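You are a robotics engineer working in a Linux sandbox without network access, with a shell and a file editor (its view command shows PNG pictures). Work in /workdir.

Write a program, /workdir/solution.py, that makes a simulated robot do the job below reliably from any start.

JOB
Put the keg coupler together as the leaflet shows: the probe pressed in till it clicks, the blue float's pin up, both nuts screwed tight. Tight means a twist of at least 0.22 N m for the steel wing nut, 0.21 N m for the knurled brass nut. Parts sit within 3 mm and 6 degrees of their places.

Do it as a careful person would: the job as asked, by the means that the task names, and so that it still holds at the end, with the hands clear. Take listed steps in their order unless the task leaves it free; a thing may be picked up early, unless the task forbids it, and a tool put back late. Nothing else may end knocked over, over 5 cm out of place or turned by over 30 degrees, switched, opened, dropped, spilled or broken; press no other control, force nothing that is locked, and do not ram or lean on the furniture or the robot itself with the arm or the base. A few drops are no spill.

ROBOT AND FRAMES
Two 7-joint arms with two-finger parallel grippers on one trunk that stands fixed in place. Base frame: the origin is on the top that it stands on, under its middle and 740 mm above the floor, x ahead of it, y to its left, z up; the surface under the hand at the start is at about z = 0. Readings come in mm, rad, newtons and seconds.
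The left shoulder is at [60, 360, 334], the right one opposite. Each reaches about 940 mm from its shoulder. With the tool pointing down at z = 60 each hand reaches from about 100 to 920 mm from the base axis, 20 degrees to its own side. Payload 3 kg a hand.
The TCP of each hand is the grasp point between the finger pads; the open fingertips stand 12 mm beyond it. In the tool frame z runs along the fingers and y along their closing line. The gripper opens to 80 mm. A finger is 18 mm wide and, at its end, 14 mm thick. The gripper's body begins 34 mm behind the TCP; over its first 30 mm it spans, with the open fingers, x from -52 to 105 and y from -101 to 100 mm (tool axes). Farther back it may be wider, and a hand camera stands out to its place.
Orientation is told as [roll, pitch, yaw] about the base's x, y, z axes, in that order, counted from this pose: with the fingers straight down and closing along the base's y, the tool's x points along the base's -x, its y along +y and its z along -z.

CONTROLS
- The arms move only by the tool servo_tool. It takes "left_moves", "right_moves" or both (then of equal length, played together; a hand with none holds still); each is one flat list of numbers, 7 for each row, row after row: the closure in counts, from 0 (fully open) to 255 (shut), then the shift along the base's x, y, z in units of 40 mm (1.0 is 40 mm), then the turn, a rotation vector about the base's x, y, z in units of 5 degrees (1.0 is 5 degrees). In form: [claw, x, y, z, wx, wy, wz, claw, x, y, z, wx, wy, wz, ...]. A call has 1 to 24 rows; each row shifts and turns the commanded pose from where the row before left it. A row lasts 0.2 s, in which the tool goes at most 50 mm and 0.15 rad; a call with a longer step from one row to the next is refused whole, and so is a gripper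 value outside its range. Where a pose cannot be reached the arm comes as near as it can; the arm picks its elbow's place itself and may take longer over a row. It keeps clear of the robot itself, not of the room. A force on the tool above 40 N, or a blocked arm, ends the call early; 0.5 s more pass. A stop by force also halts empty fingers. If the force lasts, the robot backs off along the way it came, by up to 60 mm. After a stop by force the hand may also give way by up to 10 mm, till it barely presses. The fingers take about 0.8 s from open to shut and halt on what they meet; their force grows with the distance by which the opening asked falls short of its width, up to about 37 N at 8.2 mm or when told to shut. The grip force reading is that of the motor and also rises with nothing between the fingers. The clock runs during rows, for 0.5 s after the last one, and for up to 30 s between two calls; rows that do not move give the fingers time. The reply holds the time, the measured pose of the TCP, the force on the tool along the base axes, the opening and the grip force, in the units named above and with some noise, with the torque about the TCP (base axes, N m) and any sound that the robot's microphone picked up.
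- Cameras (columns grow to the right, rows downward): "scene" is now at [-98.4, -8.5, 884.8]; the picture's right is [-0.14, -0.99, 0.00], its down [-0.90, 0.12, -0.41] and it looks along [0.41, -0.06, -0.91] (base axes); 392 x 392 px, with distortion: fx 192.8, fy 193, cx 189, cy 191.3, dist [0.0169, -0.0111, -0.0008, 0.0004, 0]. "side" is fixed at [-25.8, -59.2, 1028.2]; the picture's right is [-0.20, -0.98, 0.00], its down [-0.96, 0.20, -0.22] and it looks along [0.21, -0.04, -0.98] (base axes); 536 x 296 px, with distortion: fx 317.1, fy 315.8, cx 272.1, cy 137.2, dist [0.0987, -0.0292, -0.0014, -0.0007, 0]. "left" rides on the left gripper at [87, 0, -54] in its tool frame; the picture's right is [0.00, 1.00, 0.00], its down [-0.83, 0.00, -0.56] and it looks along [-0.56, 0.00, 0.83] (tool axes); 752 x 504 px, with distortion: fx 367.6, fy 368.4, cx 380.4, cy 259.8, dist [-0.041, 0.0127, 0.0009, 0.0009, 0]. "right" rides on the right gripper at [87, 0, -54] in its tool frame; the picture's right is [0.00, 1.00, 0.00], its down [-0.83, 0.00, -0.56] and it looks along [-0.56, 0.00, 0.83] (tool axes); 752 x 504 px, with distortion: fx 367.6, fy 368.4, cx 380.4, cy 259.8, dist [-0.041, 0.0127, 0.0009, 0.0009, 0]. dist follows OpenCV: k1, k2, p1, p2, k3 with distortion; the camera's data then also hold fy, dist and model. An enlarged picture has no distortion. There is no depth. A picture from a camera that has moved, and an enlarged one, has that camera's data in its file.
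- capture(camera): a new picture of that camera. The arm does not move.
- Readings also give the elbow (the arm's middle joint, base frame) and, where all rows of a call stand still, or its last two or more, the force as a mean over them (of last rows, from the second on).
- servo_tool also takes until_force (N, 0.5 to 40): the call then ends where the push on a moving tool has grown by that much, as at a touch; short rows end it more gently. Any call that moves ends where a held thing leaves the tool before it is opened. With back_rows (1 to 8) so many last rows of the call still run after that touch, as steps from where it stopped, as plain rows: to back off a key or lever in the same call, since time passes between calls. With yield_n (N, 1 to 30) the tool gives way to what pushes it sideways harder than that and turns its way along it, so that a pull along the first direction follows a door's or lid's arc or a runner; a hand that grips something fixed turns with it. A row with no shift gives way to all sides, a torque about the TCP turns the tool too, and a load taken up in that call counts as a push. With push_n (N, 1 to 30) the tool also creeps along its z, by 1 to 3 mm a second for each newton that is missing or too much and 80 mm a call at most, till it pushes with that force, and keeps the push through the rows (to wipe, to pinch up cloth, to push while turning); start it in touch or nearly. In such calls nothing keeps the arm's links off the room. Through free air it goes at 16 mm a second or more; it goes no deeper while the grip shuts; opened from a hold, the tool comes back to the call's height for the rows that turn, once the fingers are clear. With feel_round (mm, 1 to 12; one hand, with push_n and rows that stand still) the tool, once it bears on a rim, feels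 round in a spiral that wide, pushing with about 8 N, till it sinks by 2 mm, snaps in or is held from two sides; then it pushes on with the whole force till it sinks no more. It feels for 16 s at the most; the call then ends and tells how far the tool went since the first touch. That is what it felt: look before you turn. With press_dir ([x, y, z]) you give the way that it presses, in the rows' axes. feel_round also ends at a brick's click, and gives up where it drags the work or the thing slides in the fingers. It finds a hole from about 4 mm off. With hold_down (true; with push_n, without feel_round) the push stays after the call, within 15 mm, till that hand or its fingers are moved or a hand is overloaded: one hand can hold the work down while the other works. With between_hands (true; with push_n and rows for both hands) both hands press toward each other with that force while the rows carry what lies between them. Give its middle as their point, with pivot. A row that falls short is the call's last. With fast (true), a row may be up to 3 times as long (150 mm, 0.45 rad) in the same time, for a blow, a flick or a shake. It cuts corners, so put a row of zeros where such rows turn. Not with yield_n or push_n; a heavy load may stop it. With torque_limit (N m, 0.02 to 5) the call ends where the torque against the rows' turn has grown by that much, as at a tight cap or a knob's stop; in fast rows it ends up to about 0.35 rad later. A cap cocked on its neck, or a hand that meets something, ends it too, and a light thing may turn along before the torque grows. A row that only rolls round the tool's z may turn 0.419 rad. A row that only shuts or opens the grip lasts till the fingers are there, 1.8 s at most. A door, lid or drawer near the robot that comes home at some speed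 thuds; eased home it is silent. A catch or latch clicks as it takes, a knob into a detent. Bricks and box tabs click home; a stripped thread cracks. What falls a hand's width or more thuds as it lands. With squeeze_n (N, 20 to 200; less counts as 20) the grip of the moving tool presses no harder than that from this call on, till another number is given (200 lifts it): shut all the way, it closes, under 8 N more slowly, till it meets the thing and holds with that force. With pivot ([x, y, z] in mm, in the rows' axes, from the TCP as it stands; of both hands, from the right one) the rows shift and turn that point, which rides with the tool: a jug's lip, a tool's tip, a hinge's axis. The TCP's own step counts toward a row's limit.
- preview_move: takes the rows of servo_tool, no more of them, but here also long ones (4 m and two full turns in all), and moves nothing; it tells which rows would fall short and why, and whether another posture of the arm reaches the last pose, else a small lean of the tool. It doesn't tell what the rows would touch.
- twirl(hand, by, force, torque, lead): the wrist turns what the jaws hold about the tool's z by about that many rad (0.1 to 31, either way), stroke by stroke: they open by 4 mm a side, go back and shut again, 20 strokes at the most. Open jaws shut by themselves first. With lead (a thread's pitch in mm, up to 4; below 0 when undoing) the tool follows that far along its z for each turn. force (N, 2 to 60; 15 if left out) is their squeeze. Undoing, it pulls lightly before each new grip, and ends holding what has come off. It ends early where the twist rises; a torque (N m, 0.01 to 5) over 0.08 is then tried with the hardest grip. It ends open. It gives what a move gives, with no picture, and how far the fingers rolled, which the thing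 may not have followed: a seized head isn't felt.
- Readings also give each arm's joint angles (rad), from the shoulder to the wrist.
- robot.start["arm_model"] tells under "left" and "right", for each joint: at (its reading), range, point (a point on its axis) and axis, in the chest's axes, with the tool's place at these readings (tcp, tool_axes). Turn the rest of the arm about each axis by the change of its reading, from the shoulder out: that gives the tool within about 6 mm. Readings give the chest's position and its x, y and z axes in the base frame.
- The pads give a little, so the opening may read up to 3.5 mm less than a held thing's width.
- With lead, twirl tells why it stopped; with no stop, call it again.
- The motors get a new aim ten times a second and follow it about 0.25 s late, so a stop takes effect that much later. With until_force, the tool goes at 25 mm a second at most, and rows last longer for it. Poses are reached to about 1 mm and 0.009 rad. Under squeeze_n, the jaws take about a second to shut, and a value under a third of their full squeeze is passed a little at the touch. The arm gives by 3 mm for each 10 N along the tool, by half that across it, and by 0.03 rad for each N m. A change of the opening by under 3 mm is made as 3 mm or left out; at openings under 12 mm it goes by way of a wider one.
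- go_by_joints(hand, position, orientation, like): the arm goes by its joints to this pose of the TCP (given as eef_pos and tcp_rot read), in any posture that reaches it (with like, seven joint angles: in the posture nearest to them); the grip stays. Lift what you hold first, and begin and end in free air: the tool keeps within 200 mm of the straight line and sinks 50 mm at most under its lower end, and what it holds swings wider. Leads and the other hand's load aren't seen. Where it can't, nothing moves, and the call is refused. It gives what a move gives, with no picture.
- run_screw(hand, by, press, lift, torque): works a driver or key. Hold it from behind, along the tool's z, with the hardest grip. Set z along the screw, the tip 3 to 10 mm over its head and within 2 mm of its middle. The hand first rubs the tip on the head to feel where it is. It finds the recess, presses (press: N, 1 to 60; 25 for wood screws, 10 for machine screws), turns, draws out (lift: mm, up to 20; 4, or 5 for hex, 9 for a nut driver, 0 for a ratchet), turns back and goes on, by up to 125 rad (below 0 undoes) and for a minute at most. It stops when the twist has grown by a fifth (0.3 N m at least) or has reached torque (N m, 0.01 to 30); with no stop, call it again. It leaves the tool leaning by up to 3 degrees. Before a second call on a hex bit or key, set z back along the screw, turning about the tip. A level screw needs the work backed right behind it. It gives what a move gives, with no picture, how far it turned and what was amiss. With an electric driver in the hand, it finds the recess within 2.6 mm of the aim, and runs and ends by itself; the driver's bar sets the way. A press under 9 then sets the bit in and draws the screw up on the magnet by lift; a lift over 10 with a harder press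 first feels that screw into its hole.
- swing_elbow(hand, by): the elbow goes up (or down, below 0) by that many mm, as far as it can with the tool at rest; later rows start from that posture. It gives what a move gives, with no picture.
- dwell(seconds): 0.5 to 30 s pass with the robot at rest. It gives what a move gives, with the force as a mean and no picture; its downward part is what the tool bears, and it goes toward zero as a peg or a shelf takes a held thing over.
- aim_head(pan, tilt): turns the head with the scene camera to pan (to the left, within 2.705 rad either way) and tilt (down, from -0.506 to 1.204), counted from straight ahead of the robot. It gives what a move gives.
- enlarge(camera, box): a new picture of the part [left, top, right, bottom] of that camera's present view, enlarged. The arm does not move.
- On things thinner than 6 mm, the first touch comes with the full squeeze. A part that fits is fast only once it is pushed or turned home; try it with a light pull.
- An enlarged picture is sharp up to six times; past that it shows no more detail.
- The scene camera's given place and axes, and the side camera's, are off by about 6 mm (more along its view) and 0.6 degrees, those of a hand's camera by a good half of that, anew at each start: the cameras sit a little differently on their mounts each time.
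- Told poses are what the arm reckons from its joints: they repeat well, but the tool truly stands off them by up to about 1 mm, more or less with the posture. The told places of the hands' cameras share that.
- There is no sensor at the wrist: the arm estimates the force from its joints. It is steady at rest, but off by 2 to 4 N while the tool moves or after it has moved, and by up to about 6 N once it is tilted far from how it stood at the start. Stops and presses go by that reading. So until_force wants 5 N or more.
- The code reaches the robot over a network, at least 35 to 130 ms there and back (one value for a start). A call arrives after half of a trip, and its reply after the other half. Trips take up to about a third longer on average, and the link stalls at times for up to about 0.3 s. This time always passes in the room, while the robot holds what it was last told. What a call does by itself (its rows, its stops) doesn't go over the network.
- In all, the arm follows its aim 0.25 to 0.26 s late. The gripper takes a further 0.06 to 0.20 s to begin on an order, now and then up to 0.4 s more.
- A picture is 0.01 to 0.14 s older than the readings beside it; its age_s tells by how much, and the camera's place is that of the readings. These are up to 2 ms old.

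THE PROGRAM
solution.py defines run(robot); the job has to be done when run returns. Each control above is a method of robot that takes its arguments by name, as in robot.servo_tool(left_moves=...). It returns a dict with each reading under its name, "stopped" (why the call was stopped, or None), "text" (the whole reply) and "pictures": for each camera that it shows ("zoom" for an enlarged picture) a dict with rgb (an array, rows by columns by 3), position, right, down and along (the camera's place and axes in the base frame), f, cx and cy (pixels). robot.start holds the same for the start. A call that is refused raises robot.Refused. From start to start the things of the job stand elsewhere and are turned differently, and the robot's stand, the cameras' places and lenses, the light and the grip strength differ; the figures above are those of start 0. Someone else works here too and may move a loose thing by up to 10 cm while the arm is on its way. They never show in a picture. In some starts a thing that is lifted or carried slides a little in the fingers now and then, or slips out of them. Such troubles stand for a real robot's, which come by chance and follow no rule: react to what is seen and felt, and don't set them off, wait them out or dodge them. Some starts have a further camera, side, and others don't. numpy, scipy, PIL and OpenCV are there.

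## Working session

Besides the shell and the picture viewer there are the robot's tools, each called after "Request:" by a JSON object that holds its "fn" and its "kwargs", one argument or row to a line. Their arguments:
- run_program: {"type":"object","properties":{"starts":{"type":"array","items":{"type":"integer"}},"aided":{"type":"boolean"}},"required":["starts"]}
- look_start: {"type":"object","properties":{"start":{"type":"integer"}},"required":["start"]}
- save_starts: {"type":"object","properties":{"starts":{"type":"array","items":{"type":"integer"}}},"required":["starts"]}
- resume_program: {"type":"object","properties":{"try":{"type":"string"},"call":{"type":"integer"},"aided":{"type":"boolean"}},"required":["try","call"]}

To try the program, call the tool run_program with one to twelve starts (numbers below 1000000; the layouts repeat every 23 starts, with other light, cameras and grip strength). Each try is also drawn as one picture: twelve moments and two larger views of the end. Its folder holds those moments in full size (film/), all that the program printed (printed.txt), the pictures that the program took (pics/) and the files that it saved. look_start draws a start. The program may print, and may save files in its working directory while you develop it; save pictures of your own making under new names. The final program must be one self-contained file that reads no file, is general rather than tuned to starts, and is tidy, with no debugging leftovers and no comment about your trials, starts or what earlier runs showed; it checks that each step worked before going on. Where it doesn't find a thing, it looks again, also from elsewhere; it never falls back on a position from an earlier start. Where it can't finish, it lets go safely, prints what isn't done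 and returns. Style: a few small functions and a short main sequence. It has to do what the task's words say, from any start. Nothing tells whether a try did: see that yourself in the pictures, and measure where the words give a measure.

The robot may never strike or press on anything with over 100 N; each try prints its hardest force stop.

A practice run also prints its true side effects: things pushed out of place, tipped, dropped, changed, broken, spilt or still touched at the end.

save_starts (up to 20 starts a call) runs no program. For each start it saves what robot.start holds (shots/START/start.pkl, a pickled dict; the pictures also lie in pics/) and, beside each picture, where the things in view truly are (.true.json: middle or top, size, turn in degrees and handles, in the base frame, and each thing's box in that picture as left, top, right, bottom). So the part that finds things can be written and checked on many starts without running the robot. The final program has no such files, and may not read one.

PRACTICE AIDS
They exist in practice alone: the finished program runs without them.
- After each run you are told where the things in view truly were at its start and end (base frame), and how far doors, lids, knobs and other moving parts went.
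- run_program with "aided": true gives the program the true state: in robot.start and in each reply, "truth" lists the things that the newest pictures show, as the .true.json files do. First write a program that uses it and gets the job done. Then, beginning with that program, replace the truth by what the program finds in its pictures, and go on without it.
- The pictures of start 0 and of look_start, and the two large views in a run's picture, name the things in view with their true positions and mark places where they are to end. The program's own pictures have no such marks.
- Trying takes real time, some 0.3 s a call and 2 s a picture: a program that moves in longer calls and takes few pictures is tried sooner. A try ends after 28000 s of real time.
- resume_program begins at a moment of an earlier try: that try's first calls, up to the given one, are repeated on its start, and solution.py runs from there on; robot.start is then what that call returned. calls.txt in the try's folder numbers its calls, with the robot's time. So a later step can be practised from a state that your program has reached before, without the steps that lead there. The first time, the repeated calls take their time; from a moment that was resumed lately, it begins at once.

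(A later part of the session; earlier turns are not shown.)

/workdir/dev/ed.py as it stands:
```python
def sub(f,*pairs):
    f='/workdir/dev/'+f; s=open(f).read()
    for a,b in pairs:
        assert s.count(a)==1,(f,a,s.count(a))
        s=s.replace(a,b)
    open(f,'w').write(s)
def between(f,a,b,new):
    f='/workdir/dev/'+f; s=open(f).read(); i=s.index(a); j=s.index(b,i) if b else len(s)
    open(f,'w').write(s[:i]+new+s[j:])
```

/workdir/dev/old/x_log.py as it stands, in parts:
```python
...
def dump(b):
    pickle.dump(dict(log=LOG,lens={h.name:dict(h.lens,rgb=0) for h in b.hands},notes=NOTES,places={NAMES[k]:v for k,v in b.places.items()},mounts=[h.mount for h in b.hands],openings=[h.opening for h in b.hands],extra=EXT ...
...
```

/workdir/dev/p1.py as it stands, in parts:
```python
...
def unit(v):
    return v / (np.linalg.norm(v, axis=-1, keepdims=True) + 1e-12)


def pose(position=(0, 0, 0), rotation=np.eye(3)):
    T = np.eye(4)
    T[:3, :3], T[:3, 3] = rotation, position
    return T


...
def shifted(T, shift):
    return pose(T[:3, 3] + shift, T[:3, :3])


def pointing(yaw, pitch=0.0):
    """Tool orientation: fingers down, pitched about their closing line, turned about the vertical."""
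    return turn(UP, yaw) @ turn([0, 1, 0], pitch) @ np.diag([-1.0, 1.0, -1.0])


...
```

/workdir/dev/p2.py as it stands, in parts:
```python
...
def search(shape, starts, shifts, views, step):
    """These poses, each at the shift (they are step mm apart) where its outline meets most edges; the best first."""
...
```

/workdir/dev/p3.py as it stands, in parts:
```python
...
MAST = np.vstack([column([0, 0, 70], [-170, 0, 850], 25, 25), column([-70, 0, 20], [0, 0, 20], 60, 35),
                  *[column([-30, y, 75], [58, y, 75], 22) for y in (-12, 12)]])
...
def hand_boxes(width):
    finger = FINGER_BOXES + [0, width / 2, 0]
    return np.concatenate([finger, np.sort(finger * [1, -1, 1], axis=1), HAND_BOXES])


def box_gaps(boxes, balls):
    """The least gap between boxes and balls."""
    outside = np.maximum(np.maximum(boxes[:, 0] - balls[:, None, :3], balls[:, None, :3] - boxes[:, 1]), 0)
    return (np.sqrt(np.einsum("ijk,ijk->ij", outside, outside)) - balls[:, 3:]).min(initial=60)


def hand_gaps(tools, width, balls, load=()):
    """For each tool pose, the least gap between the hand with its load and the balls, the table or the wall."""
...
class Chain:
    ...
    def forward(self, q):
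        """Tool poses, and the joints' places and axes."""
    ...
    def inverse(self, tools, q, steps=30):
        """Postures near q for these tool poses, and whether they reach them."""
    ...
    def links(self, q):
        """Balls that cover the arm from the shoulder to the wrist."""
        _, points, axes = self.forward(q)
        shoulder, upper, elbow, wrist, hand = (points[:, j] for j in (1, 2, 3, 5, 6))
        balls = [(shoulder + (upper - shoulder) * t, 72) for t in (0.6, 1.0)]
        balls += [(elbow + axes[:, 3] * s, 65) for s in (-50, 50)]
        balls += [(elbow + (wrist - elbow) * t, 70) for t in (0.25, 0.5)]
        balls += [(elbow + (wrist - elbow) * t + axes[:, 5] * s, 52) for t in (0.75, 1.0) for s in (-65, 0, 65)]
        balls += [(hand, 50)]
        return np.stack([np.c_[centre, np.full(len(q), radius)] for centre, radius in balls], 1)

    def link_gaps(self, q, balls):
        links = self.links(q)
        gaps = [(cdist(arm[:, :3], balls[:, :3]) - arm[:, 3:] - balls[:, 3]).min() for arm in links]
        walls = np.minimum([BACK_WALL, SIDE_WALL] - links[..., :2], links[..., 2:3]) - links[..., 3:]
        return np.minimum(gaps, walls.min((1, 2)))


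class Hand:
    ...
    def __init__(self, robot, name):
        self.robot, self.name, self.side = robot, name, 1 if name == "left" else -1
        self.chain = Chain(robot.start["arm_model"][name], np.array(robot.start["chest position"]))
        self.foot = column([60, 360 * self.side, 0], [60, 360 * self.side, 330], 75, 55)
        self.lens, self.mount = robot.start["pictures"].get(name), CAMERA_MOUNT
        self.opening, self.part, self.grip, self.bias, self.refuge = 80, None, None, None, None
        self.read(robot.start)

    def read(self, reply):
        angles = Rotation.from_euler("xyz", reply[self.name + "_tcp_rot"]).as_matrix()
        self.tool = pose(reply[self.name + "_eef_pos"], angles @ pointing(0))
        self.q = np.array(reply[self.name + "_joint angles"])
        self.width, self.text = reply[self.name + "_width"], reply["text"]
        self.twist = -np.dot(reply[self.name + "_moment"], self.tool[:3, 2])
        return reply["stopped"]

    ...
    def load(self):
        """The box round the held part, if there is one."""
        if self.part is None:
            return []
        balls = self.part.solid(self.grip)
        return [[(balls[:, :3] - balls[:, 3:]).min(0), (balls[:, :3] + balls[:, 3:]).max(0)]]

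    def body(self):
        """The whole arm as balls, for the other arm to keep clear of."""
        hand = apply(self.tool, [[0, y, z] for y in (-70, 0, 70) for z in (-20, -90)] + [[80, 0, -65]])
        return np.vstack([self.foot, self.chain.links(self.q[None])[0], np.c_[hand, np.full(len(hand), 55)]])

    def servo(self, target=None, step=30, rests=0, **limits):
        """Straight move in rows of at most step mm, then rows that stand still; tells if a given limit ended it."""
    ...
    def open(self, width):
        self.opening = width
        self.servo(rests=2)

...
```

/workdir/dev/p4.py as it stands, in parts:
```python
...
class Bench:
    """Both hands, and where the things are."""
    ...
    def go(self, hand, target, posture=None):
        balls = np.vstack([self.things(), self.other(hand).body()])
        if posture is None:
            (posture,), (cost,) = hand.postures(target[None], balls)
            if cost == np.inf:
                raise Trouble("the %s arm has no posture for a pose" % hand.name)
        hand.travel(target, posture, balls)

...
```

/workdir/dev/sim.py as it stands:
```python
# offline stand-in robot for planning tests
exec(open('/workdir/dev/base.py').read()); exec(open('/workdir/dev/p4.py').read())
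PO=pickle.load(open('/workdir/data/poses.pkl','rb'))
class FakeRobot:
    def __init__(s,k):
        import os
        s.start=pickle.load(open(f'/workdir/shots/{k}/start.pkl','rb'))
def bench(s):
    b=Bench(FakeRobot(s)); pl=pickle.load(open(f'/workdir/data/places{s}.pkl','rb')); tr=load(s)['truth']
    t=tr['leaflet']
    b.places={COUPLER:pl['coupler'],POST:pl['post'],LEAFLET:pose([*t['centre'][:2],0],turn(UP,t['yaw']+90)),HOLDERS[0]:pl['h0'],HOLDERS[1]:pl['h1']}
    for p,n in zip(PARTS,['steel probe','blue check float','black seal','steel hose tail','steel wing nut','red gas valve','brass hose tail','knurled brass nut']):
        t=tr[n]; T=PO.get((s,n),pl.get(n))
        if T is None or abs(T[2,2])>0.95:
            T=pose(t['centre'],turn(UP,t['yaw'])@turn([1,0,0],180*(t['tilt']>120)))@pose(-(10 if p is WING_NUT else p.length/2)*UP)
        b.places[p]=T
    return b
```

View /tmp/m.png

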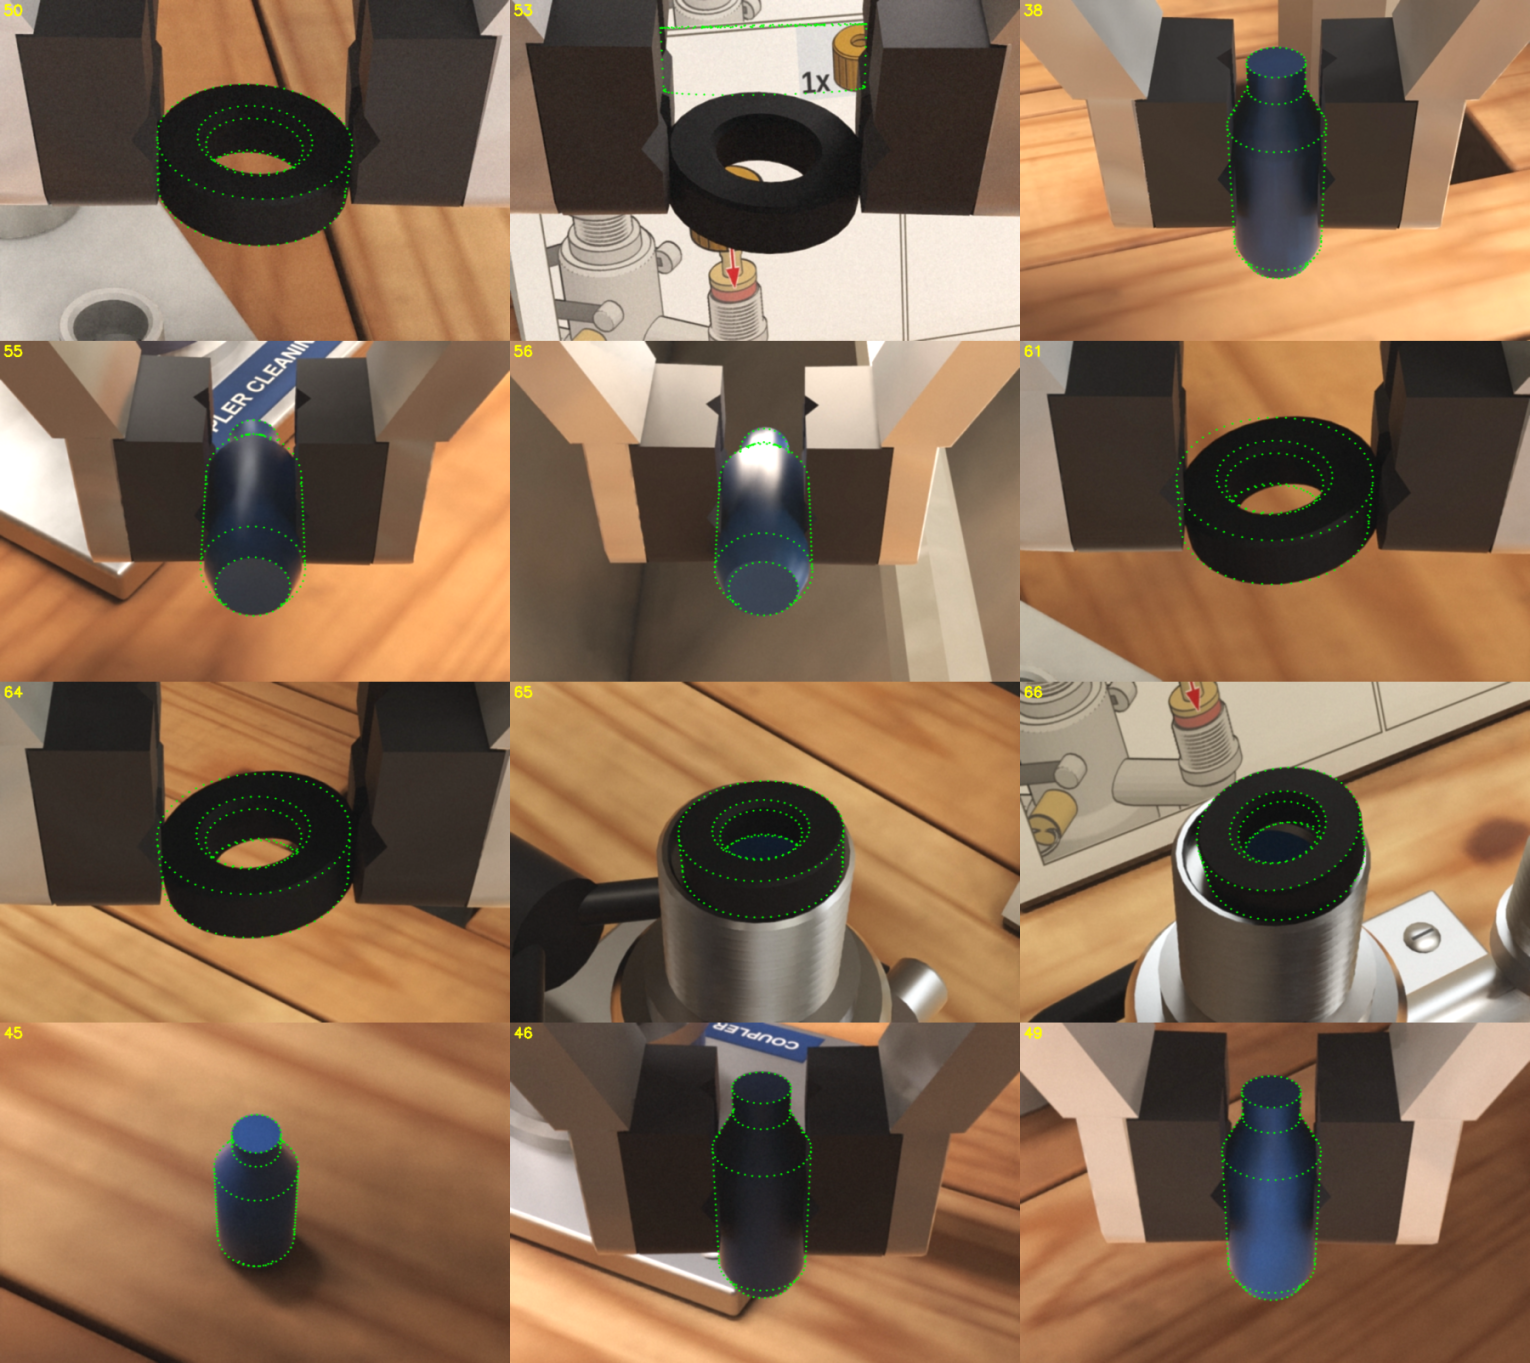

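```bash
cd /workdir/dev; sed -n '55,68p' ../runs/027_start1/calls.txt; cat > /tmp/x.py <<'EOF'

def run(robot):
    np.set_printoptions(precision=2,suppress=True,linewidth=200)
    print(robot.start['text'])
    b=Bench(robot); h=b.hands[1]
    d=h.tool[:3,2]
    for k in (10,30):
        print(robot.preview_move(right_moves=[0,*(d*k/40).tolist(),0,0,0])['text'])
    print('gap foot',hand_gaps([h.tool],51,b.hands[0].foot),'body',hand_gaps([h.tool],51,b.hands[0].body()),h.chain.link_gaps(h.q[None],b.hands[0].body()))
    for v in ([-20,0,0],[0,20,0],[0,0,-20],[20,0,0],[0,-20,0]):
        print(v,robot.preview_move(right_moves=[0,*(np.array(v)/40).tolist(),0,0,0])['text'])
EOF
./mk /tmp/x.py
```

```text
55 89.0 s enlarge
56 91.8 s servo_tool
57 91.8 s enlarge
58 94.6 s servo_tool
59 97.1 s servo_tool
60 98.2 s servo_tool
61 99.0 s servo_tool
62 100.0 s servo_tool
63 101.0 s servo_tool
64 102.5 s servo_tool
65 103.9 s servo_tool
66 105.0 s servo_tool
67 106.0 s servo_tool
68 106.9 s servo_tool
```

Request:
{"fn": "resume_program", "kwargs": {
  "try": "027_start1",
  "call": 60
}}

```text
start 1: the program ran to its end; ended at 99 s after 7 calls; force stops 0; side effects: none; picture: runs/028_start1/film.png
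truly, at the start (base frame, mm): blue check float middle [332.0, 271.0, 13.0], turned 3.0 degrees; black seal middle [132.0, 81.0, 28.0], turned 86.0 degrees; steel hose tail middle [195.0, -144.0, 43.0], turned 71.0 degrees; red gas valve middle [353.0, -316.0, 10.0], turned -3.0 degrees; brass hose tail middle [179.0, -191.0, 39.0], turned 71.0 degrees; steel probe middle [151.0, 245.0, 13.0], turned 154.0 degrees; steel wing nut middle [335.0, 188.0, 10.0], turned -93.0 degrees; knurled brass nut middle [378.0, 100.0, 10.0], turned 173.0 degrees; leaflet middle [526.0, -237.0, 133.0], turned -84.0 degrees
truly, at the end (base frame, mm): blue check float middle [332.0, 271.0, 13.0], turned 3.0 degrees; black seal middle [132.0, 81.0, 28.0], turned 86.0 degrees; steel hose tail middle [195.0, -144.0, 43.0], turned 71.0 degrees; red gas valve middle [353.0, -316.0, 10.0], turned -3.0 degrees; brass hose tail middle [179.0, -191.0, 39.0], turned 71.0 degrees; steel probe middle [151.0, 245.0, 13.0], turned 154.0 degrees; steel wing nut middle [335.0, 188.0, 10.0], turned -93.0 degrees; knurled brass nut middle [378.0, 100.0, 10.0], turned 173.0 degrees; beer parts holder middle [136.0, 131.0, 16.0], turned -94.0 degrees; gas parts holder middle [195.0, -144.0, 17.0], turned -109.0 degrees
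time_s: 98.2
left_eef_pos: [260.1, 360.1, 459.9]
left_tcp_rot: [0.002, -0.002, -0.785]
left_wrist_force: [-1.3, 2.7, -0.5]
left_moment: [-0.45, -0.34, 0.2]
left_width: 49.9
left_grip_force: 0.1
left_joint angles: [-0.396, -1.201, 0.194, 2.599, 0.185, 1.733, -1.08]
left_elbow: [-179.1, 243.0, 524.2]
right_eef_pos: [182.8, 274.7, 31.1]
right_tcp_rot: [0.01, 0.684, 0.363]
right_wrist_force: [-0.2, 1.3, -1.4]
right_moment: [-0.15, 0.01, 0.19]
right_width: 51.0
right_grip_force: 0.0
right_joint angles: [1.089, 1.002, 0.206, 1.339, 0.358, 1.283, 0.696]
right_elbow: [189.1, -77.9, 435.9]
right hand out of reach, approached as far as the arm can: row 3 (row 3: the arm would meet the robot's body; short by 3.0 mm and 0.0 rad)
right joints allow a turn about the tool's z of: [0.175, 0.0]
chest position: [-0.0, -0.0, 334.2]
chest axes: [[1.0, 0.0, 0.0], [0.0, 1.0, 0.0], [0.0, 0.0, 1.0]]
head pan, tilt: [0.094, 1.087]
right hand would fall short: row 1 (row 1: the arm would meet the robot's body; short by 10.0 mm and 0.0 rad; no clear posture reaches the last pose from here; it does with the tool turned by [0.07, 0.227, -0.122] rad about the base axes)
right hand would fall short: row 1 (row 1: the arm would meet the robot's body; short by 30.0 mm and 0.0 rad; no clear posture reaches the last pose from here; it does with the tool turned by [0.07, 0.227, -0.122] rad about the base axes)
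gap foot [20.46] body [20.46] [59.38]
[-20, 0, 0] right hand would fall short: row 1 (row 1: the arm would meet the robot's body; short by 20.0 mm and 0.0 rad; no clear posture reaches the last pose from here)
[0, 20, 0] every row is in reach
[0, 0, -20] right hand would fall short: row 1 (row 1: the arm would meet the robot's body; short by 14.0 mm and 0.0 rad; another posture of the arm reaches the last pose)
[20, 0, 0] every row is in reach
[0, -20, 0] right hand would fall short: row 1 (row 1: the arm would meet the robot's body; short by 20.0 mm and 0.0 rad; no clear posture reaches the last pose from here; it does with the tool turned by [0.07, 0.227, -0.122] rad about the base axes)
```

```bash
cd /workdir/dev; cat > /tmp/x.py <<'EOF'

def run(robot):
    import re,pickle
    np.set_printoptions(precision=1,suppress=True,linewidth=200)
    b=Bench(robot); L,h=b.hands; rng=np.random.default_rng(1); out=[]
    h.servo(shifted(h.tool,[60,-20,120]))
    for T in [pose([250,250,70],pointing(20,30)),pose([200,150,60],pointing(80,0)),pose([220,0,60],pointing(0,0)),pose([220,-200,60],pointing(-60,0)),pose([300,200,200],pointing(40,0)),pose([330,100,330],pointing(60,0))]:
        try:
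            b.go(h,shifted(T,[0,0,100])); h.servo(T)
        except (Trouble,robot.Refused) as e: print('no',e); continue
        for k in range(22):
            d=unit(rng.normal(size=3)*[1,1,0.6]+[-0.8,0.5 if T[1,3]>50 else 0,0.3 if T[2,3]<100 else 0.6]); d[2]=max(d[2],-0.15); d=unit(d)*250
            t=robot.preview_move(right_moves=[0,*(d/40).tolist(),0,0,0])['text']
            out.append((h.tool,h.q,h.width,L.tool,L.q,d,t))
    pickle.dump((out,robot.start['arm_model']),open('probe.pkl','wb'))
EOF
./mk /tmp/x.py
```

```text
(no output)
```

Request:
{"fn": "resume_program", "kwargs": {
  "try": "027_start1",
  "call": 60
}}

```text
start 1: the program ran to its end; ended at 126 s after 124 calls; force stops 0; side effects: none; picture: runs/029_start1/film.png
truly, at the start (base frame, mm): blue check float middle [332.0, 271.0, 13.0], turned 3.0 degrees; black seal middle [132.0, 81.0, 28.0], turned 86.0 degrees; steel hose tail middle [195.0, -144.0, 43.0], turned 71.0 degrees; red gas valve middle [353.0, -316.0, 10.0], turned -3.0 degrees; brass hose tail middle [179.0, -191.0, 39.0], turned 71.0 degrees; steel probe middle [151.0, 245.0, 13.0], turned 154.0 degrees; steel wing nut middle [335.0, 188.0, 10.0], turned -93.0 degrees; knurled brass nut middle [378.0, 100.0, 10.0], turned 173.0 degrees; leaflet middle [526.0, -237.0, 133.0], turned -84.0 degrees
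truly, at the end (base frame, mm): blue check float middle [332.0, 271.0, 13.0], turned 3.0 degrees; black seal middle [132.0, 81.0, 28.0], turned 86.0 degrees; red gas valve middle [353.0, -316.0, 10.0], turned -3.0 degrees; brass hose tail middle [179.0, -191.0, 39.0], turned 71.0 degrees; steel probe middle [151.0, 245.0, 13.0], turned 154.0 degrees; steel wing nut middle [335.0, 188.0, 10.0], turned -93.0 degrees; knurled brass nut middle [378.0, 100.0, 10.0], turned 173.0 degrees; beer parts holder middle [136.0, 131.0, 16.0], turned -94.0 degrees; gas parts holder middle [195.0, -144.0, 17.0], turned -109.0 degrees
no the right arm has no posture for a pose
```

```bash
cd /workdir/dev; cat > /tmp/t.py <<'EOF'
exec(open('/workdir/dev/sim.py').read())
import re
out,model=pickle.load(open('/workdir/runs/029_start1/probe.pkl','rb'))
b=Bench(FakeRobot(1)); L,h=b.hands
for T,q,w,LT,Lq,d,t in out:
    m=re.search(r'row 1: (.*?); short by ([\d.]+) mm',t); L.tool,L.q=LT,Lq
    s=float(m.group(2)) if m else 0
    P=shifted(T,d*(1-s/250)); qq=q[None]
    for u in np.linspace(0,1,6): qq,ok=h.chain.inverse(shifted(T,d*(1-s/250)*u)[None],qq,10)
    g=lambda balls:(min(box_gaps(hand_boxes(w),np.c_[(balls[:,:3]-P[:3,3])@P[:3,:3],balls[:,3]]),99),(cdist(h.chain.links(qq)[0][:,:3],balls[:,:3])-h.chain.links(qq)[0][:,3:]-balls[:,3]).min())
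    G=[g(L.foot),g(L.body()[len(L.foot):]),g(MAST),(g(h.foot)[0],99)]
    if m or np.min(G)<40: print(P[:3,3].round(),(m.group(1)[-22:] if m else 'ok').ljust(22),int(s),ok[0],' '.join('%s %d/%d'%(n,*x) for n,x in zip(('foot','arm','mast','own'),G) if min(x)<58))
EOF
OMP_NUM_THREADS=1 python3 /tmp/t.py
```

```text
[209. 370. 116.] the arm is stretched   115 True foot 5/54 arm 35/31
[192. 289.  86.]  meet the robot's body 178 True foot 25/62
[193. 296.  93.]  meet the robot's body 173 True foot 20/61
[193. 309. 141.]  meet the robot's body 142 True foot 11/59 arm 15/15
[189. 263.  71.]  meet the robot's body 188 True foot 20/70
[205. 372.  98.] the arm is stretched   117 True foot -1/48 arm 53/48
[189. 259.  82.]  meet the robot's body 187 True foot 20/71
[174. 377. 134.] uld meet the other arm 89 True foot -30/27 arm 23/13
[179. 222.  74.]  meet the robot's body 174 True foot 20/82
[191. 285.  91.]  meet the robot's body 178 True foot 22/62
[326. 320. 113.] the arm is stretched   138 True 
[ 67.  90. 126.] ok                     0 True mast 29/94
[79. 70. 43.] ok                     0 True mast 16/42
[174. 211.  91.]  meet the robot's body 162 True foot 19/84
[193. 293.  70.]  meet the robot's body 178 True foot 25/62
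[233. 362. 110.] the arm is stretched   130 True foot 28/76 arm 43/36
[193. 294.  70.]  meet the robot's body 178 True foot 25/62
[66. 82. 95.] ok                     0 True mast 2/76
[200. 302.  59.]  meet the robot's body 177 True foot 22/67
[189. 272.  71.]  meet the robot's body 185 True foot 20/66
[167. 222.  46.] uld meet the other arm 169 True foot 24/49
[177. 224.  65.]  meet the robot's body 172 True foot 24/55
[145. 192.  75.] uld meet the other arm 178 True foot 49/63
[  9. 161. 220.] ok                     0 True arm 22/69 mast 34/-19
[129.  17.  36.]  meet the robot's body 98 True mast -22/21
[206. 235.  53.]  meet the robot's body 164 True foot 24/67
[157. 200.  90.] uld meet the other arm 177 True foot 44/62
[209. 236.  87.]  meet the robot's body 158 True foot 24/68 arm 51/138
[157. 213.  46.] uld meet the other arm 172 True foot 31/51
[129. 190.  46.] uld meet the other arm 167 True foot 47/58 mast 60/49
[ 78. 110. 274.] ok                     0 True mast 60/19
[159. 201. 105.] uld meet the other arm 170 True foot 43/63 arm 56/152
[88. 48. 26.]  meet the robot's body 95 True mast -15/-2
[136. 179. 138.] uld meet the other arm 144 True arm 54/143
[136. 192.  49.] uld meet the other arm 172 True foot 46/59 mast 60/55
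[112.   7. 245.] ok                     0 True mast 26/42
[195. 230.  51.]  meet the robot's body 169 True foot 23/63
[129. 187.  52.] uld meet the other arm 169 True foot 49/61 mast 60/49
[ 82. 163. 115.] uld meet the other arm 119 True mast 60/19
[113.  24.  77.]  meet the robot's body 139 True mast -5/33
[125. -19.  45.]  meet the robot's body 152 True mast -4/25
[ 107. -161.   30.]  meet the robot's body 52 False mast 31/77 own 25/99
[ 143. -114.  104.] (1 is at the shoulder) 106 False mast 60/24
[ 73. 110.  24.]  meet the robot's body 62 True mast -22/-16
[ 89. -31. 159.]  meet the robot's body 83 True mast -6/39
[128.   7.  45.]  meet the robot's body 156 True mast -5/26
[ 81. 155.  88.]  meet the robot's body 39 True foot 25/80 mast 40/16
[109.  17. 116.]  meet the robot's body 124 True mast -2/27
[203. 243. 113.] ok                     0 True foot 30/61 arm 25/115
[118. -10.  79.]  meet the robot's body 146 True mast -2/48
[108.  -6. 126.]  meet the robot's body 120 True mast -2/33
[80. 46. 58.]  meet the robot's body 102 True mast -11/7
[ 28.  61. 166.]  meet the robot's body 22 True mast 5/-35
[65. 81. 27.]  meet the robot's body 72 True mast -22/-18
[126.   4.  45.]  meet the robot's body 155 True mast -4/26
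[ 231. -178.   81.] (1 is at the shoulder) 71 False 
[51. 77. 88.]  meet the robot's body 62 True mast -13/-23
[265. 122. 435.] ok                     0 True arm 39/88
[201. 233. 189.] uld meet the other arm 145 True foot 10/65 arm -39/79
[168. 135. 402.] ok                     0 True arm 12/76
[206. 226. 193.] uld meet the other arm 152 True foot 18/73 arm -33/83
[217. 220. 227.] uld meet the other arm 161 True foot 31/86 arm -24/73
[223. 222. 310.] uld meet the other arm 114 True foot 34/102 arm -32/8
[214. 228. 215.] uld meet the other arm 158 True foot 22/78 arm -33/71
[216. 190. 235.] uld meet the other arm 158 True foot 52/106 arm 3/83
[188. 229. 169.] uld meet the other arm 130 True foot 4/59 arm -22/94
[258. 284. 185.] uld meet the other arm 155 True foot 41/69 arm -47/28
[222. 236. 280.] uld meet the other arm 133 True foot 24/85 arm -34/20
[232. 266. 207.] uld meet the other arm 155 True foot 19/72 arm -51/39
[211. 243. 215.] uld meet the other arm 150 True foot 10/66 arm -47/58
[224. 226. 290.] uld meet the other arm 129 True foot 31/95 arm -31/18
[182. 148. 414.] ok                     0 True arm 2/63
[211. 175. 245.] uld meet the other arm 147 True arm 18/86
[229. 255. 216.] uld meet the other arm 159 True foot 20/74 arm -44/45
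[251. 230. 334.] uld meet the other arm 97 True foot 57/128 arm -30/-3
[210. 170. 305.] uld meet the other arm 109 True arm 25/54
[361. 332. 279.] uld meet the other arm 10 True arm -27/-40
[309. 270. 370.] uld meet the other arm 73 True arm -52/-4
[220. 200. 334.] uld meet the other arm 100 True foot 52/123 arm -7/14
[270. 216. 361.] uld meet the other arm 115 True arm -24/8
[ 83. 131. 337.] ok                     0 True arm 16/113 mast 60/43
[370. 227. 540.] ok                     0 True arm 20/41
[241. 202. 346.] uld meet the other arm 113 True arm -8/12
[320. 273. 360.] uld meet the other arm 73 True arm -43/-9
[ 93. 158. 382.] ok                     0 True arm -12/73 mast 60/52
[170. 168. 374.] uld meet the other arm 70 True arm 0/43
[469. 208. 502.] the arm is stretched   3 True 
[217. 186. 354.] uld meet the other arm 105 True arm -18/21
[169.  96. 519.] ok                     0 True arm 32/64
```

```bash
cd /workdir/runs; awk '{c=substr($1,2)+0} c>=322 && c<=410' 027_start4/moves.txt | awk '{print $1,$6,$7,$8,$9,$10,$11,$12,$13,$14,$15}' | tr -d '[],' | column -c 200
```

```text
bash: column: command not found
```

```bash
cd /workdir/runs; awk '{c=substr($1,2)+0} c>=413 && c<=530' 027_start4/moves.txt | awk '{print $1,$8,$9,$10,$11,$12,$13,$14,$15}' | tr -d '[],' | column -c 200; tail -12 027_start4/notes.txt | cut -c1-170
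```

```text
[99 c624] take loc BRASS_NUT [ 432.3 -276.5    1. ][0. 0. 1.] d[-0.8 -1.1 -0.8] v2 0.51 p0.59 err[-0.7 -0.5  0.8] tilt0
[100 c631] grip BRASS_NUT L [ 0.6 -0.  19. ][-0.  0. -1.] d[ 0.1 -0.3  0.2] bias -0.22 w 30.4 [0.52] err[-1.  -0.8  0.5] tilt0
[100 c631] plan put L 1.57 [ 380.1 -110.7  109.5][ 0.01  0.   -1.  ] w 40.4 t 0
[102 c637] check_base fit BRASS_TAIL.crown [ 379.7 -110.1   91.7][0.   0.01 1.  ] d[-0.1  0.3  0.3] v2 0.41 p0.41 err[-0.3 -1.   1.5] tilt0
[103 c638] grip BRASS_NUT L [ 0.6 -0.1 19. ][-0.  0. -1.] d[-0. -0.  0.] bias -0.22 w 30.4 [0.46] err[-0.7 -0.8  1.4] tilt0
[103 c645] insert BRASS_NUT entry 129.22 depth 87.5 off [-0.6  0.1] foot 88.44 calls 7
[105 c654] sits fit BRASS_NUT [ 379.6 -110.6   88.3][-0.  0.  1.] d[ 0. -0.  0.] v2 0.49 p0.59 err[-0.4 -0.6  1.1] tilt0
[105 c654] STEP tighten BRASS_NUT t 1125.7
[105 c656] plan tighten L 11.79 [ 379.4 -110.8  105. ][ 0.  0. -1.] w 44 t 60
[107 c789] sits fit BRASS_NUT [ 379.6 -110.4   82.9][0. 0. 1.] d[-0.  0.  0.] v2 0.49 p0.52 err[-0.4 -0.4  0.7] tilt0
[107 c789] STEP finish t 1342.3
[107 c794] END real 1453.61 cpu 171.04 robot 1351.4 {'servo_tool': [596.0, 1013.0], 'go_by_joints': [91.0, 111.0], 'capture': [8.0, 8.0], 'enlarge': [99.0, 123.0]}bash: column: command not found
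```

```bash
cd /workdir/runs; cat > /workdir/dev/tw <<'EOF'
#!/bin/sh
# tw RUN from to : compact moves
awk -v a=$2 -v b=$3 '{c=substr($1,2)+0} c>=a && c<=b' /workdir/runs/$1/moves.txt | tr -d '[],' | awk '{printf "%s z%s %s F %d %d %d %s %s\n", $1,$8,$9,substr($10,2),$11,$12,$13,($14=="heard:"?$15:$14)}' | paste - - - 
EOF
chmod +x ../dev/tw; ../dev/tw 027_start4 320 408; echo; ../dev/tw 027_start4 413 528
```

```text
c320 z325.7 w76.3 F 0 0 0 Mz-0.08 	c321 z181.2 w76.3 F 0 0 0 Mz-0.06 	c322 z181.4 w76.3 F 0 0 0 Mz0.0 
c323 z136.4 w76.3 F 0 0 0 Mz0.0 	c324 z136.7 w76.3 F 0 0 -1 Mz-0.06 	c325 z136.2 w76.3 F 0 0 0 Mz-0.03 
c326 z136.3 w28.8 F 1 -1 0 Mz0.0 	c327 z136.2 w28.8 F 0 0 0 Mz-0.12 	c328 z136.0 w28.8 F -1 -1 2 Mz-0.19 
c329 z135.9 w28.8 F 0 3 1 Mz-0.17 	c330 z135.8 w28.8 F 0 3 0 Mz-0.04 	c331 z135.7 w76.3 F 0 0 -1 Mz-0.05 
c332 z135.7 w76.3 F 0 0 0 Mz-0.15 	c333 z137.9 w76.3 F 0 1 0 Mz-0.14 	c334 z137.8 w28.8 F 0 0 0 Mz-0.13 
c335 z137.7 w28.8 F 0 2 5 Mz-0.12 	c336 z137.5 w28.8 F -1 1 7 Mz-0.15 	c337 z137.1 w28.8 F 2 3 8 Mz-0.12 
c338 z136.9 w28.8 F 2 1 9 Mz-0.16 	c339 z136.6 w28.8 F 3 1 13 Mz-0.06 	c340 z136.4 w28.8 F 5 0 13 Mz-0.15 
c341 z136.4 w76.3 F 0 0 0 Mz-0.17 	c342 z132.5 w76.3 F 0 -2 7 Mz-0.21 	c343 z133.6 w76.3 F 0 0 0 Mz-0.05 
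c344 z133.9 w28.8 F 2 3 0 Mz-0.01 	c345 z133.8 w28.8 F 4 4 -5 Mz0.05 	c346 z133.6 w28.8 F 8 10 -13 Mz-0.04 
c347 z139.6 w28.8 F 9 5 -7 Mz-0.1 pop	c348 z138.4 w28.8 F 3 2 1 Mz-0.05 	c349 z135.5 w28.8 F 3 2 0 Mz-0.19 
c350 z135.2 w28.8 F 4 3 -1 Mz-0.01 	c351 z135.3 w75.6 F 0 0 0 Mz-0.17 	c352 z136.3 w75.6 F 1 0 0 Mz-0.03 
c353 z136.6 w75.6 F 0 0 0 Mz-0.11 	c354 z136.6 w28.8 F 0 0 0 Mz-0.11 	c355 z136.5 w28.8 F 0 0 2 Mz-0.13 
c356 z136.5 w28.8 F 2 0 2 Mz-0.11 	c357 z136.5 w28.8 F 2 0 4 Mz-0.19 	c358 z136.4 w28.8 F 0 0 5 Mz-0.14 
c359 z136.4 w28.8 F 2 1 4 Mz-0.02 	c360 z136.3 w28.8 F 1 0 8 Mz-0.07 	c361 z136.2 w75.6 F 0 0 0 Mz-0.13 
c362 z133.5 w75.6 F 0 0 1 Mz-0.09 	c363 z135.8 w75.6 F 0 0 0 Mz-0.05 	c364 z135.8 w29.4 F 1 0 0 Mz-0.04 
c365 z135.8 w29.4 F 0 1 -1 Mz-0.14 	c366 z136.1 w29.4 F 0 0 0 Mz-0.11 	c367 z136.4 w29.4 F 0 0 0 Mz-0.23 
c368 z135.8 w29.4 F 0 2 1 Mz-0.1 	c369 z135.8 w29.4 F 0 0 1 Mz-0.16 	c370 z135.8 w29.4 F 0 0 0 Mz-0.12 
c371 z136.1 w76.0 F 0 0 -1 Mz-0.06 	c372 z135.8 w76.0 F 0 0 0 Mz-0.07 	c373 z137.8 w76.0 F 0 0 0 Mz-0.07 
c374 z137.8 w29.4 F 1 0 0 Mz-0.08 	c375 z137.8 w29.4 F -1 1 5 Mz-0.19 	c376 z137.8 w29.4 F 0 0 8 Mz-0.2 
c377 z137.5 w29.4 F 0 0 10 Mz-0.2 	c378 z137.4 w29.4 F 0 0 14 Mz-0.09 	c379 z136.2 w29.4 F 0 2 14 Mz-0.22 
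c380 z136.0 w29.4 F 1 1 16 Mz-0.08 	c381 z136.2 w76.0 F 0 -1 0 Mz-0.16 	c382 z132.3 w76.0 F 0 -1 6 Mz-0.13 snap
c383 z132.4 w76.0 F 0 0 0 Mz-0.12 	c384 z132.8 w29.4 F 0 3 0 Mz-0.01 	c385 z132.7 w29.4 F 5 8 -12 Mz-0.09 
c386 z138.8 w29.4 F 0 2 -3 Mz-0.14 pop	c387 z136.2 w29.4 F 0 1 0 Mz-0.01 	c388 z135.8 w29.1 F 0 1 -1 Mz-0.13 
c389 z136.1 w29.1 F 0 0 -1 Mz0.01 	c390 z135.2 w29.1 F 1 1 0 Mz0.02 	c391 z135.3 w75.6 F 0 0 0 Mz-0.02 
c392 z136.8 w75.6 F -1 0 0 Mz-0.14 	c393 z136.9 w75.6 F 0 0 0 Mz-0.19 	c394 z136.9 w29.4 F 0 0 0 Mz-0.2 
c395 z136.9 w29.4 F -1 0 -1 Mz-0.14 	c396 z136.7 w29.1 F 2 1 2 Mz-0.03 	c397 z136.7 w29.1 F 1 0 4 Mz-0.13 
c398 z136.8 w29.1 F 1 3 4 Mz-0.14 	c399 z136.8 w29.1 F 1 1 6 Mz-0.1 	c400 z136.8 w29.1 F 0 1 10 Mz0.0 
c401 z136.9 w76.3 F 0 1 0 Mz0.0 	c402 z133.5 w76.3 F 1 0 2 Mz-0.21 	c403 z135.1 w76.3 F 0 0 0 Mz-0.07 
c404 z135.2 w54.2 F 0 1 0 Mz-0.1 	c405 z135.5 w54.2 F 0 0 0 Mz-0.21 	c406 z135.9 w54.2 F 0 0 0 Mz-0.17 
c407 z136.7 w29.8 F 0 0 0 Mz-0.15 stopped	c408 z460.0 w49.9 F 0 0 0 Mz0.03 	

c413 z460.3 w41.5 F 1 1 0 Mz-0.22 	c414 z459.9 w76.0 F -1 0 0 Mz0.04 	c415 z518.6 w76.0 F -2 -1 0 Mz0.16 
c416 z380.9 w76.0 F 0 0 0 Mz0.09 	c417 z181.2 w76.0 F 0 0 0 Mz0.07 	c418 z181.4 w76.0 F 0 0 1 Mz0.01 
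c419 z136.8 w76.0 F 0 1 3 Mz0.15 	c420 z136.4 w76.0 F 0 0 0 Mz0.12 	c421 z136.9 w76.0 F 0 0 -1 Mz0.05 
c422 z136.8 w28.8 F 0 0 -1 Mz0.06 	c423 z136.8 w28.8 F 0 0 0 Mz0.09 	c424 z136.7 w28.8 F 0 -1 5 Mz0.08 
c425 z136.6 w28.8 F 1 0 3 Mz-0.06 	c426 z136.6 w28.8 F -1 -1 6 Mz0.07 	c427 z136.5 w28.8 F -1 0 10 Mz0.0 
c428 z136.6 w76.3 F 0 0 0 Mz0.05 	c429 z133.6 w76.3 F 0 0 1 Mz0.04 	c430 z134.6 w76.3 F 0 0 0 Mz-0.01 
c431 z135.0 w28.8 F -1 0 0 Mz0.12 	c432 z135.6 w28.8 F 0 -2 -1 Mz0.06 	c433 z136.7 w28.8 F 0 -1 -1 Mz-0.01 
c434 z135.7 w28.8 F 0 0 -1 Mz0.06 	c435 z136.1 w28.8 F 0 0 -1 Mz-0.07 	c436 z135.5 w28.8 F 0 0 -1 Mz0.08 
c437 z135.9 w28.8 F 1 -2 0 Mz0.12 	c438 z136.1 w75.6 F -1 -1 0 Mz-0.03 	c439 z135.5 w75.6 F 0 0 0 Mz0.13 
c440 z137.1 w75.6 F 0 0 0 Mz0.01 	c441 z137.2 w28.8 F 0 0 0 Mz0.0 	c442 z137.0 w28.8 F -2 0 3 Mz0.02 
c443 z137.0 w28.8 F -3 1 6 Mz-0.01 	c444 z136.9 w28.8 F -1 1 6 Mz0.13 	c445 z136.9 w28.8 F 0 1 8 Mz-0.02 
c446 z137.0 w28.8 F 0 1 11 Mz0.04 	c447 z136.9 w28.8 F 1 0 12 Mz0.02 	c448 z137.0 w75.6 F 0 0 0 Mz-0.03 
c449 z133.4 w75.6 F 0 0 7 Mz0.0 	c450 z133.7 w75.6 F 0 0 0 Mz0.03 	c451 z133.8 w29.4 F 0 0 0 Mz0.04 
c452 z135.2 w29.4 F 0 -1 0 Mz0.08 	c453 z136.6 w29.1 F 0 0 0 Mz0.02 	c454 z136.1 w29.1 F 0 2 -2 Mz-0.03 
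c455 z136.2 w29.1 F -1 0 -2 Mz0.11 	c456 z135.8 w29.1 F 2 -1 0 Mz0.03 	c457 z135.6 w29.1 F 3 -3 -2 Mz0.08 
c458 z136.0 w75.6 F 0 0 0 Mz0.05 	c459 z135.8 w75.6 F -1 0 0 Mz0.02 	c460 z137.1 w75.6 F 0 0 0 Mz-0.05 
c461 z137.1 w29.1 F 0 0 0 Mz-0.05 	c462 z137.0 w29.1 F 0 0 2 Mz0.03 	c463 z137.0 w29.1 F -2 1 4 Mz0.14 
c464 z137.1 w29.1 F 0 1 8 Mz0.09 	c465 z137.0 w29.1 F 0 -1 8 Mz0.02 	c466 z137.0 w29.1 F -1 -1 12 Mz0.01 
c467 z136.7 w29.1 F 0 -1 14 Mz-0.01 	c468 z137.0 w76.3 F 1 -1 1 Mz0.03 	c469 z133.3 w76.3 F 1 0 4 Mz-0.04 
c470 z133.7 w76.3 F -1 -2 3 Mz-0.01 	c471 z134.0 w28.8 F -1 -2 4 Mz0.08 	c472 z134.7 w28.8 F 0 0 -1 Mz0.01 
c473 z136.5 w28.8 F 0 0 -2 Mz0.07 	c474 z136.0 w28.8 F 2 0 -1 Mz0.08 	c475 z135.8 w28.8 F 3 0 0 Mz-0.03 
c476 z136.0 w28.8 F 0 0 -1 Mz0.1 	c477 z135.4 w28.8 F 0 -1 1 Mz0.15 	c478 z135.7 w75.6 F 0 -1 0 Mz-0.05 
c479 z136.6 w75.6 F 0 0 1 Mz0.05 	c480 z137.6 w75.6 F -1 -1 0 Mz0.04 	c481 z136.7 w28.8 F 2 0 0 Mz-0.03 
c482 z136.7 w28.8 F 2 0 -1 Mz0.06 	c483 z136.7 w28.8 F 4 0 1 Mz0.13 	c484 z136.8 w28.8 F 5 0 3 Mz0.11 
c485 z136.6 w28.8 F 2 -3 4 Mz0.15 	c486 z136.5 w28.8 F 0 -1 7 Mz0.08 	c487 z136.4 w28.8 F 0 -1 10 Mz0.06 
c488 z136.3 w75.6 F -1 0 0 Mz0.1 	c489 z133.5 w75.6 F 0 0 2 Mz0.01 	c490 z135.2 w75.6 F 0 0 0 Mz0.04 
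c491 z135.2 w28.8 F 0 0 0 Mz0.05 	c492 z135.7 w28.8 F 0 0 0 Mz-0.09 	c493 z135.8 w28.8 F 0 0 0 Mz0.08 
c494 z136.1 w28.8 F 0 0 0 Mz-0.04 	c495 z136.3 w28.8 F 1 -1 0 Mz-0.05 	c496 z135.8 w28.8 F 0 -1 0 Mz0.02 
c497 z135.6 w28.8 F 1 -1 0 Mz0.13 	c498 z136.6 w75.6 F 0 0 1 Mz0.11 	c499 z135.7 w75.6 F 0 -1 0 Mz0.09 
c500 z137.9 w75.6 F 0 -1 0 Mz0.04 	c501 z137.9 w28.8 F 0 -1 0 Mz0.05 	c502 z137.8 w28.8 F 0 0 4 Mz0.07 
c503 z137.6 w28.8 F 0 1 8 Mz0.03 	c504 z137.3 w28.8 F 1 0 11 Mz-0.03 	c505 z137.1 w28.8 F 1 0 14 Mz0.07 
c506 z136.2 w28.8 F -1 0 13 Mz0.1 snap	c507 z135.8 w28.8 F 0 -4 14 Mz0.09 	c508 z135.6 w76.0 F 0 -2 0 Mz0.1 
c509 z132.5 w76.0 F -1 -2 3 Mz0.01 	c510 z134.8 w76.0 F 1 0 -1 Mz0.1 	c511 z135.0 w28.8 F 1 0 -1 Mz0.09 
c512 z134.4 w28.8 F 1 2 0 Mz0.06 	c513 z134.6 w28.8 F 4 5 -3 Mz0.03 	c514 z134.8 w28.8 F 8 2 -5 Mz0.12 
c515 z135.6 w28.8 F 12 1 -8 Mz0.09 	c516 z135.8 w28.8 F 11 0 -10 Mz-0.01 	c517 z135.8 w28.8 F 13 -2 -10 Mz0.0 
c518 z135.6 w76.0 F 1 0 0 Mz0.03 	c519 z141.9 w76.0 F 0 0 0 Mz0.02 	c520 z136.8 w76.0 F 0 0 1 Mz0.14 
c521 z136.7 w28.5 F 0 0 1 Mz0.16 	c522 z136.6 w28.5 F 0 0 0 Mz-0.06 	c523 z136.4 w28.5 F 0 0 2 Mz0.02 
c524 z136.3 w28.5 F 1 0 3 Mz0.08 	c525 z136.1 w28.8 F 0 0 2 Mz0.04 stopped	c526 z136.1 w28.5 F -1 0 0 Mz0.12 stopped
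c527 z136.0 w75.6 F -2 0 0 Mz0.03 	c528 z181.3 w75.6 F 0 0 0 Mz-0.04 	
```

```bash
cd /workdir/dev; cat > /tmp/p.py <<'EOF'
exec(open('/workdir/dev/ed.py').read())
sub('p3.py',("        balls = [(shoulder + (upper - shoulder) * t, 72) for t in (0.6, 1.0)]\n","        balls = [(shoulder + axes[:, 1] * s, 85) for s in (-65, 65)] + [(shoulder + (upper - shoulder) * t, 80) for t in (0.6, 1)]\n"),
("[60, 360 * self.side, 330], 75, 55)","[60, 360 * self.side, 330], 103, 55)"))
EOF
python3 /tmp/p.py; OMP_NUM_THREADS=1 python3 /tmp/t.py | grep -E "other arm|body" | python3 -c "
import sys,re
for l in sys.stdin:
    v=[int(x) for p in re.findall(r'(-?\d+)/(-?\d+)',l) for x in p]
    if not v or min(v)>0: print(l,end='')
"; cat > /tmp/u.py <<'EOF'
exec(open('/workdir/dev/sim.py').read())
b=Bench(FakeRobot(1))
for h in b.hands:
    print(h.chain.low,h.chain.high)
    for q in ([0,-1.0,0,1.9,0,0.9,0.7],[0,-0.9,0,2.1,0,1.2,0],[0,-0.8,0,1.9,0,1.1,-0.8],[0,-0.9,0,1.8,0,1.3,-0.8]):
        T,p,a=h.chain.forward(np.array([q])); print(q,T[0,:3,3].round(),T[0,:3,2],T[0,:3,0],p[0,3].round(),p[0,5].round(),h.chain.link_gaps(np.array([q]),MAST))
EOF
python3 /tmp/u.py
```

```text
[ 82. 163. 115.] uld meet the other arm 119 True foot 40/46 arm 5/46 mast 60/19
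[-2.76 -1.63 -2.76  0.2  -2.76 -0.48 -3.55] [2.76 1.63 2.76 2.94 2.76 3.02 1.98]
[0, -1.0, 0, 1.9, 0, 0.9, 0.7] [310. 360. 916.] [ 0.97  0.   -0.23] [-0.17 -0.64 -0.74] [-161.  360.  574.] [ 88. 360. 878.] [10.]
[0, -0.9, 0, 2.1, 0, 1.2, 0] [396. 360. 718.] [ 0.68  0.   -0.74] [-0.74  0.   -0.68] [-136.  360.  595.] [192. 360. 811.] [10.]
[0, -0.8, 0, 1.9, 0, 1.1, -0.8] [415. 360. 811.] [ 0.81  0.   -0.59] [-0.41  0.72 -0.56] [-109.  360.  614.] [196. 360. 861.] [10.]
[0, -0.9, 0, 1.8, 0, 1.3, -0.8] [332. 360. 848.] [ 0.81  0.   -0.59] [-0.41  0.72 -0.56] [-136.  360.  595.] [113. 360. 899.] [10.]
[-2.76 -1.63 -2.76  0.2  -2.76 -0.48 -3.55] [2.76 1.63 2.76 2.94 2.76 3.02 1.98]
[0, -1.0, 0, 1.9, 0, 0.9, 0.7] [ 310. -360.  916.] [ 0.97  0.   -0.23] [-0.17  0.64 -0.74] [-161. -360.  574.] [  88. -360.  878.] [206.61]
[0, -0.9, 0, 2.1, 0, 1.2, 0] [ 396. -360.  718.] [ 0.68  0.   -0.74] [-0.74 -0.   -0.68] [-136. -360.  595.] [ 192. -360.  811.] [206.61]
[0, -0.8, 0, 1.9, 0, 1.1, -0.8] [ 415. -360.  811.] [ 0.81  0.   -0.59] [-0.41 -0.72 -0.56] [-109. -360.  614.] [ 196. -360.  861.] [206.61]
[0, -0.9, 0, 1.8, 0, 1.3, -0.8] [ 332. -360.  848.] [ 0.81  0.   -0.59] [-0.41 -0.72 -0.56] [-136. -360.  595.] [ 113. -360.  899.] [206.61]
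```

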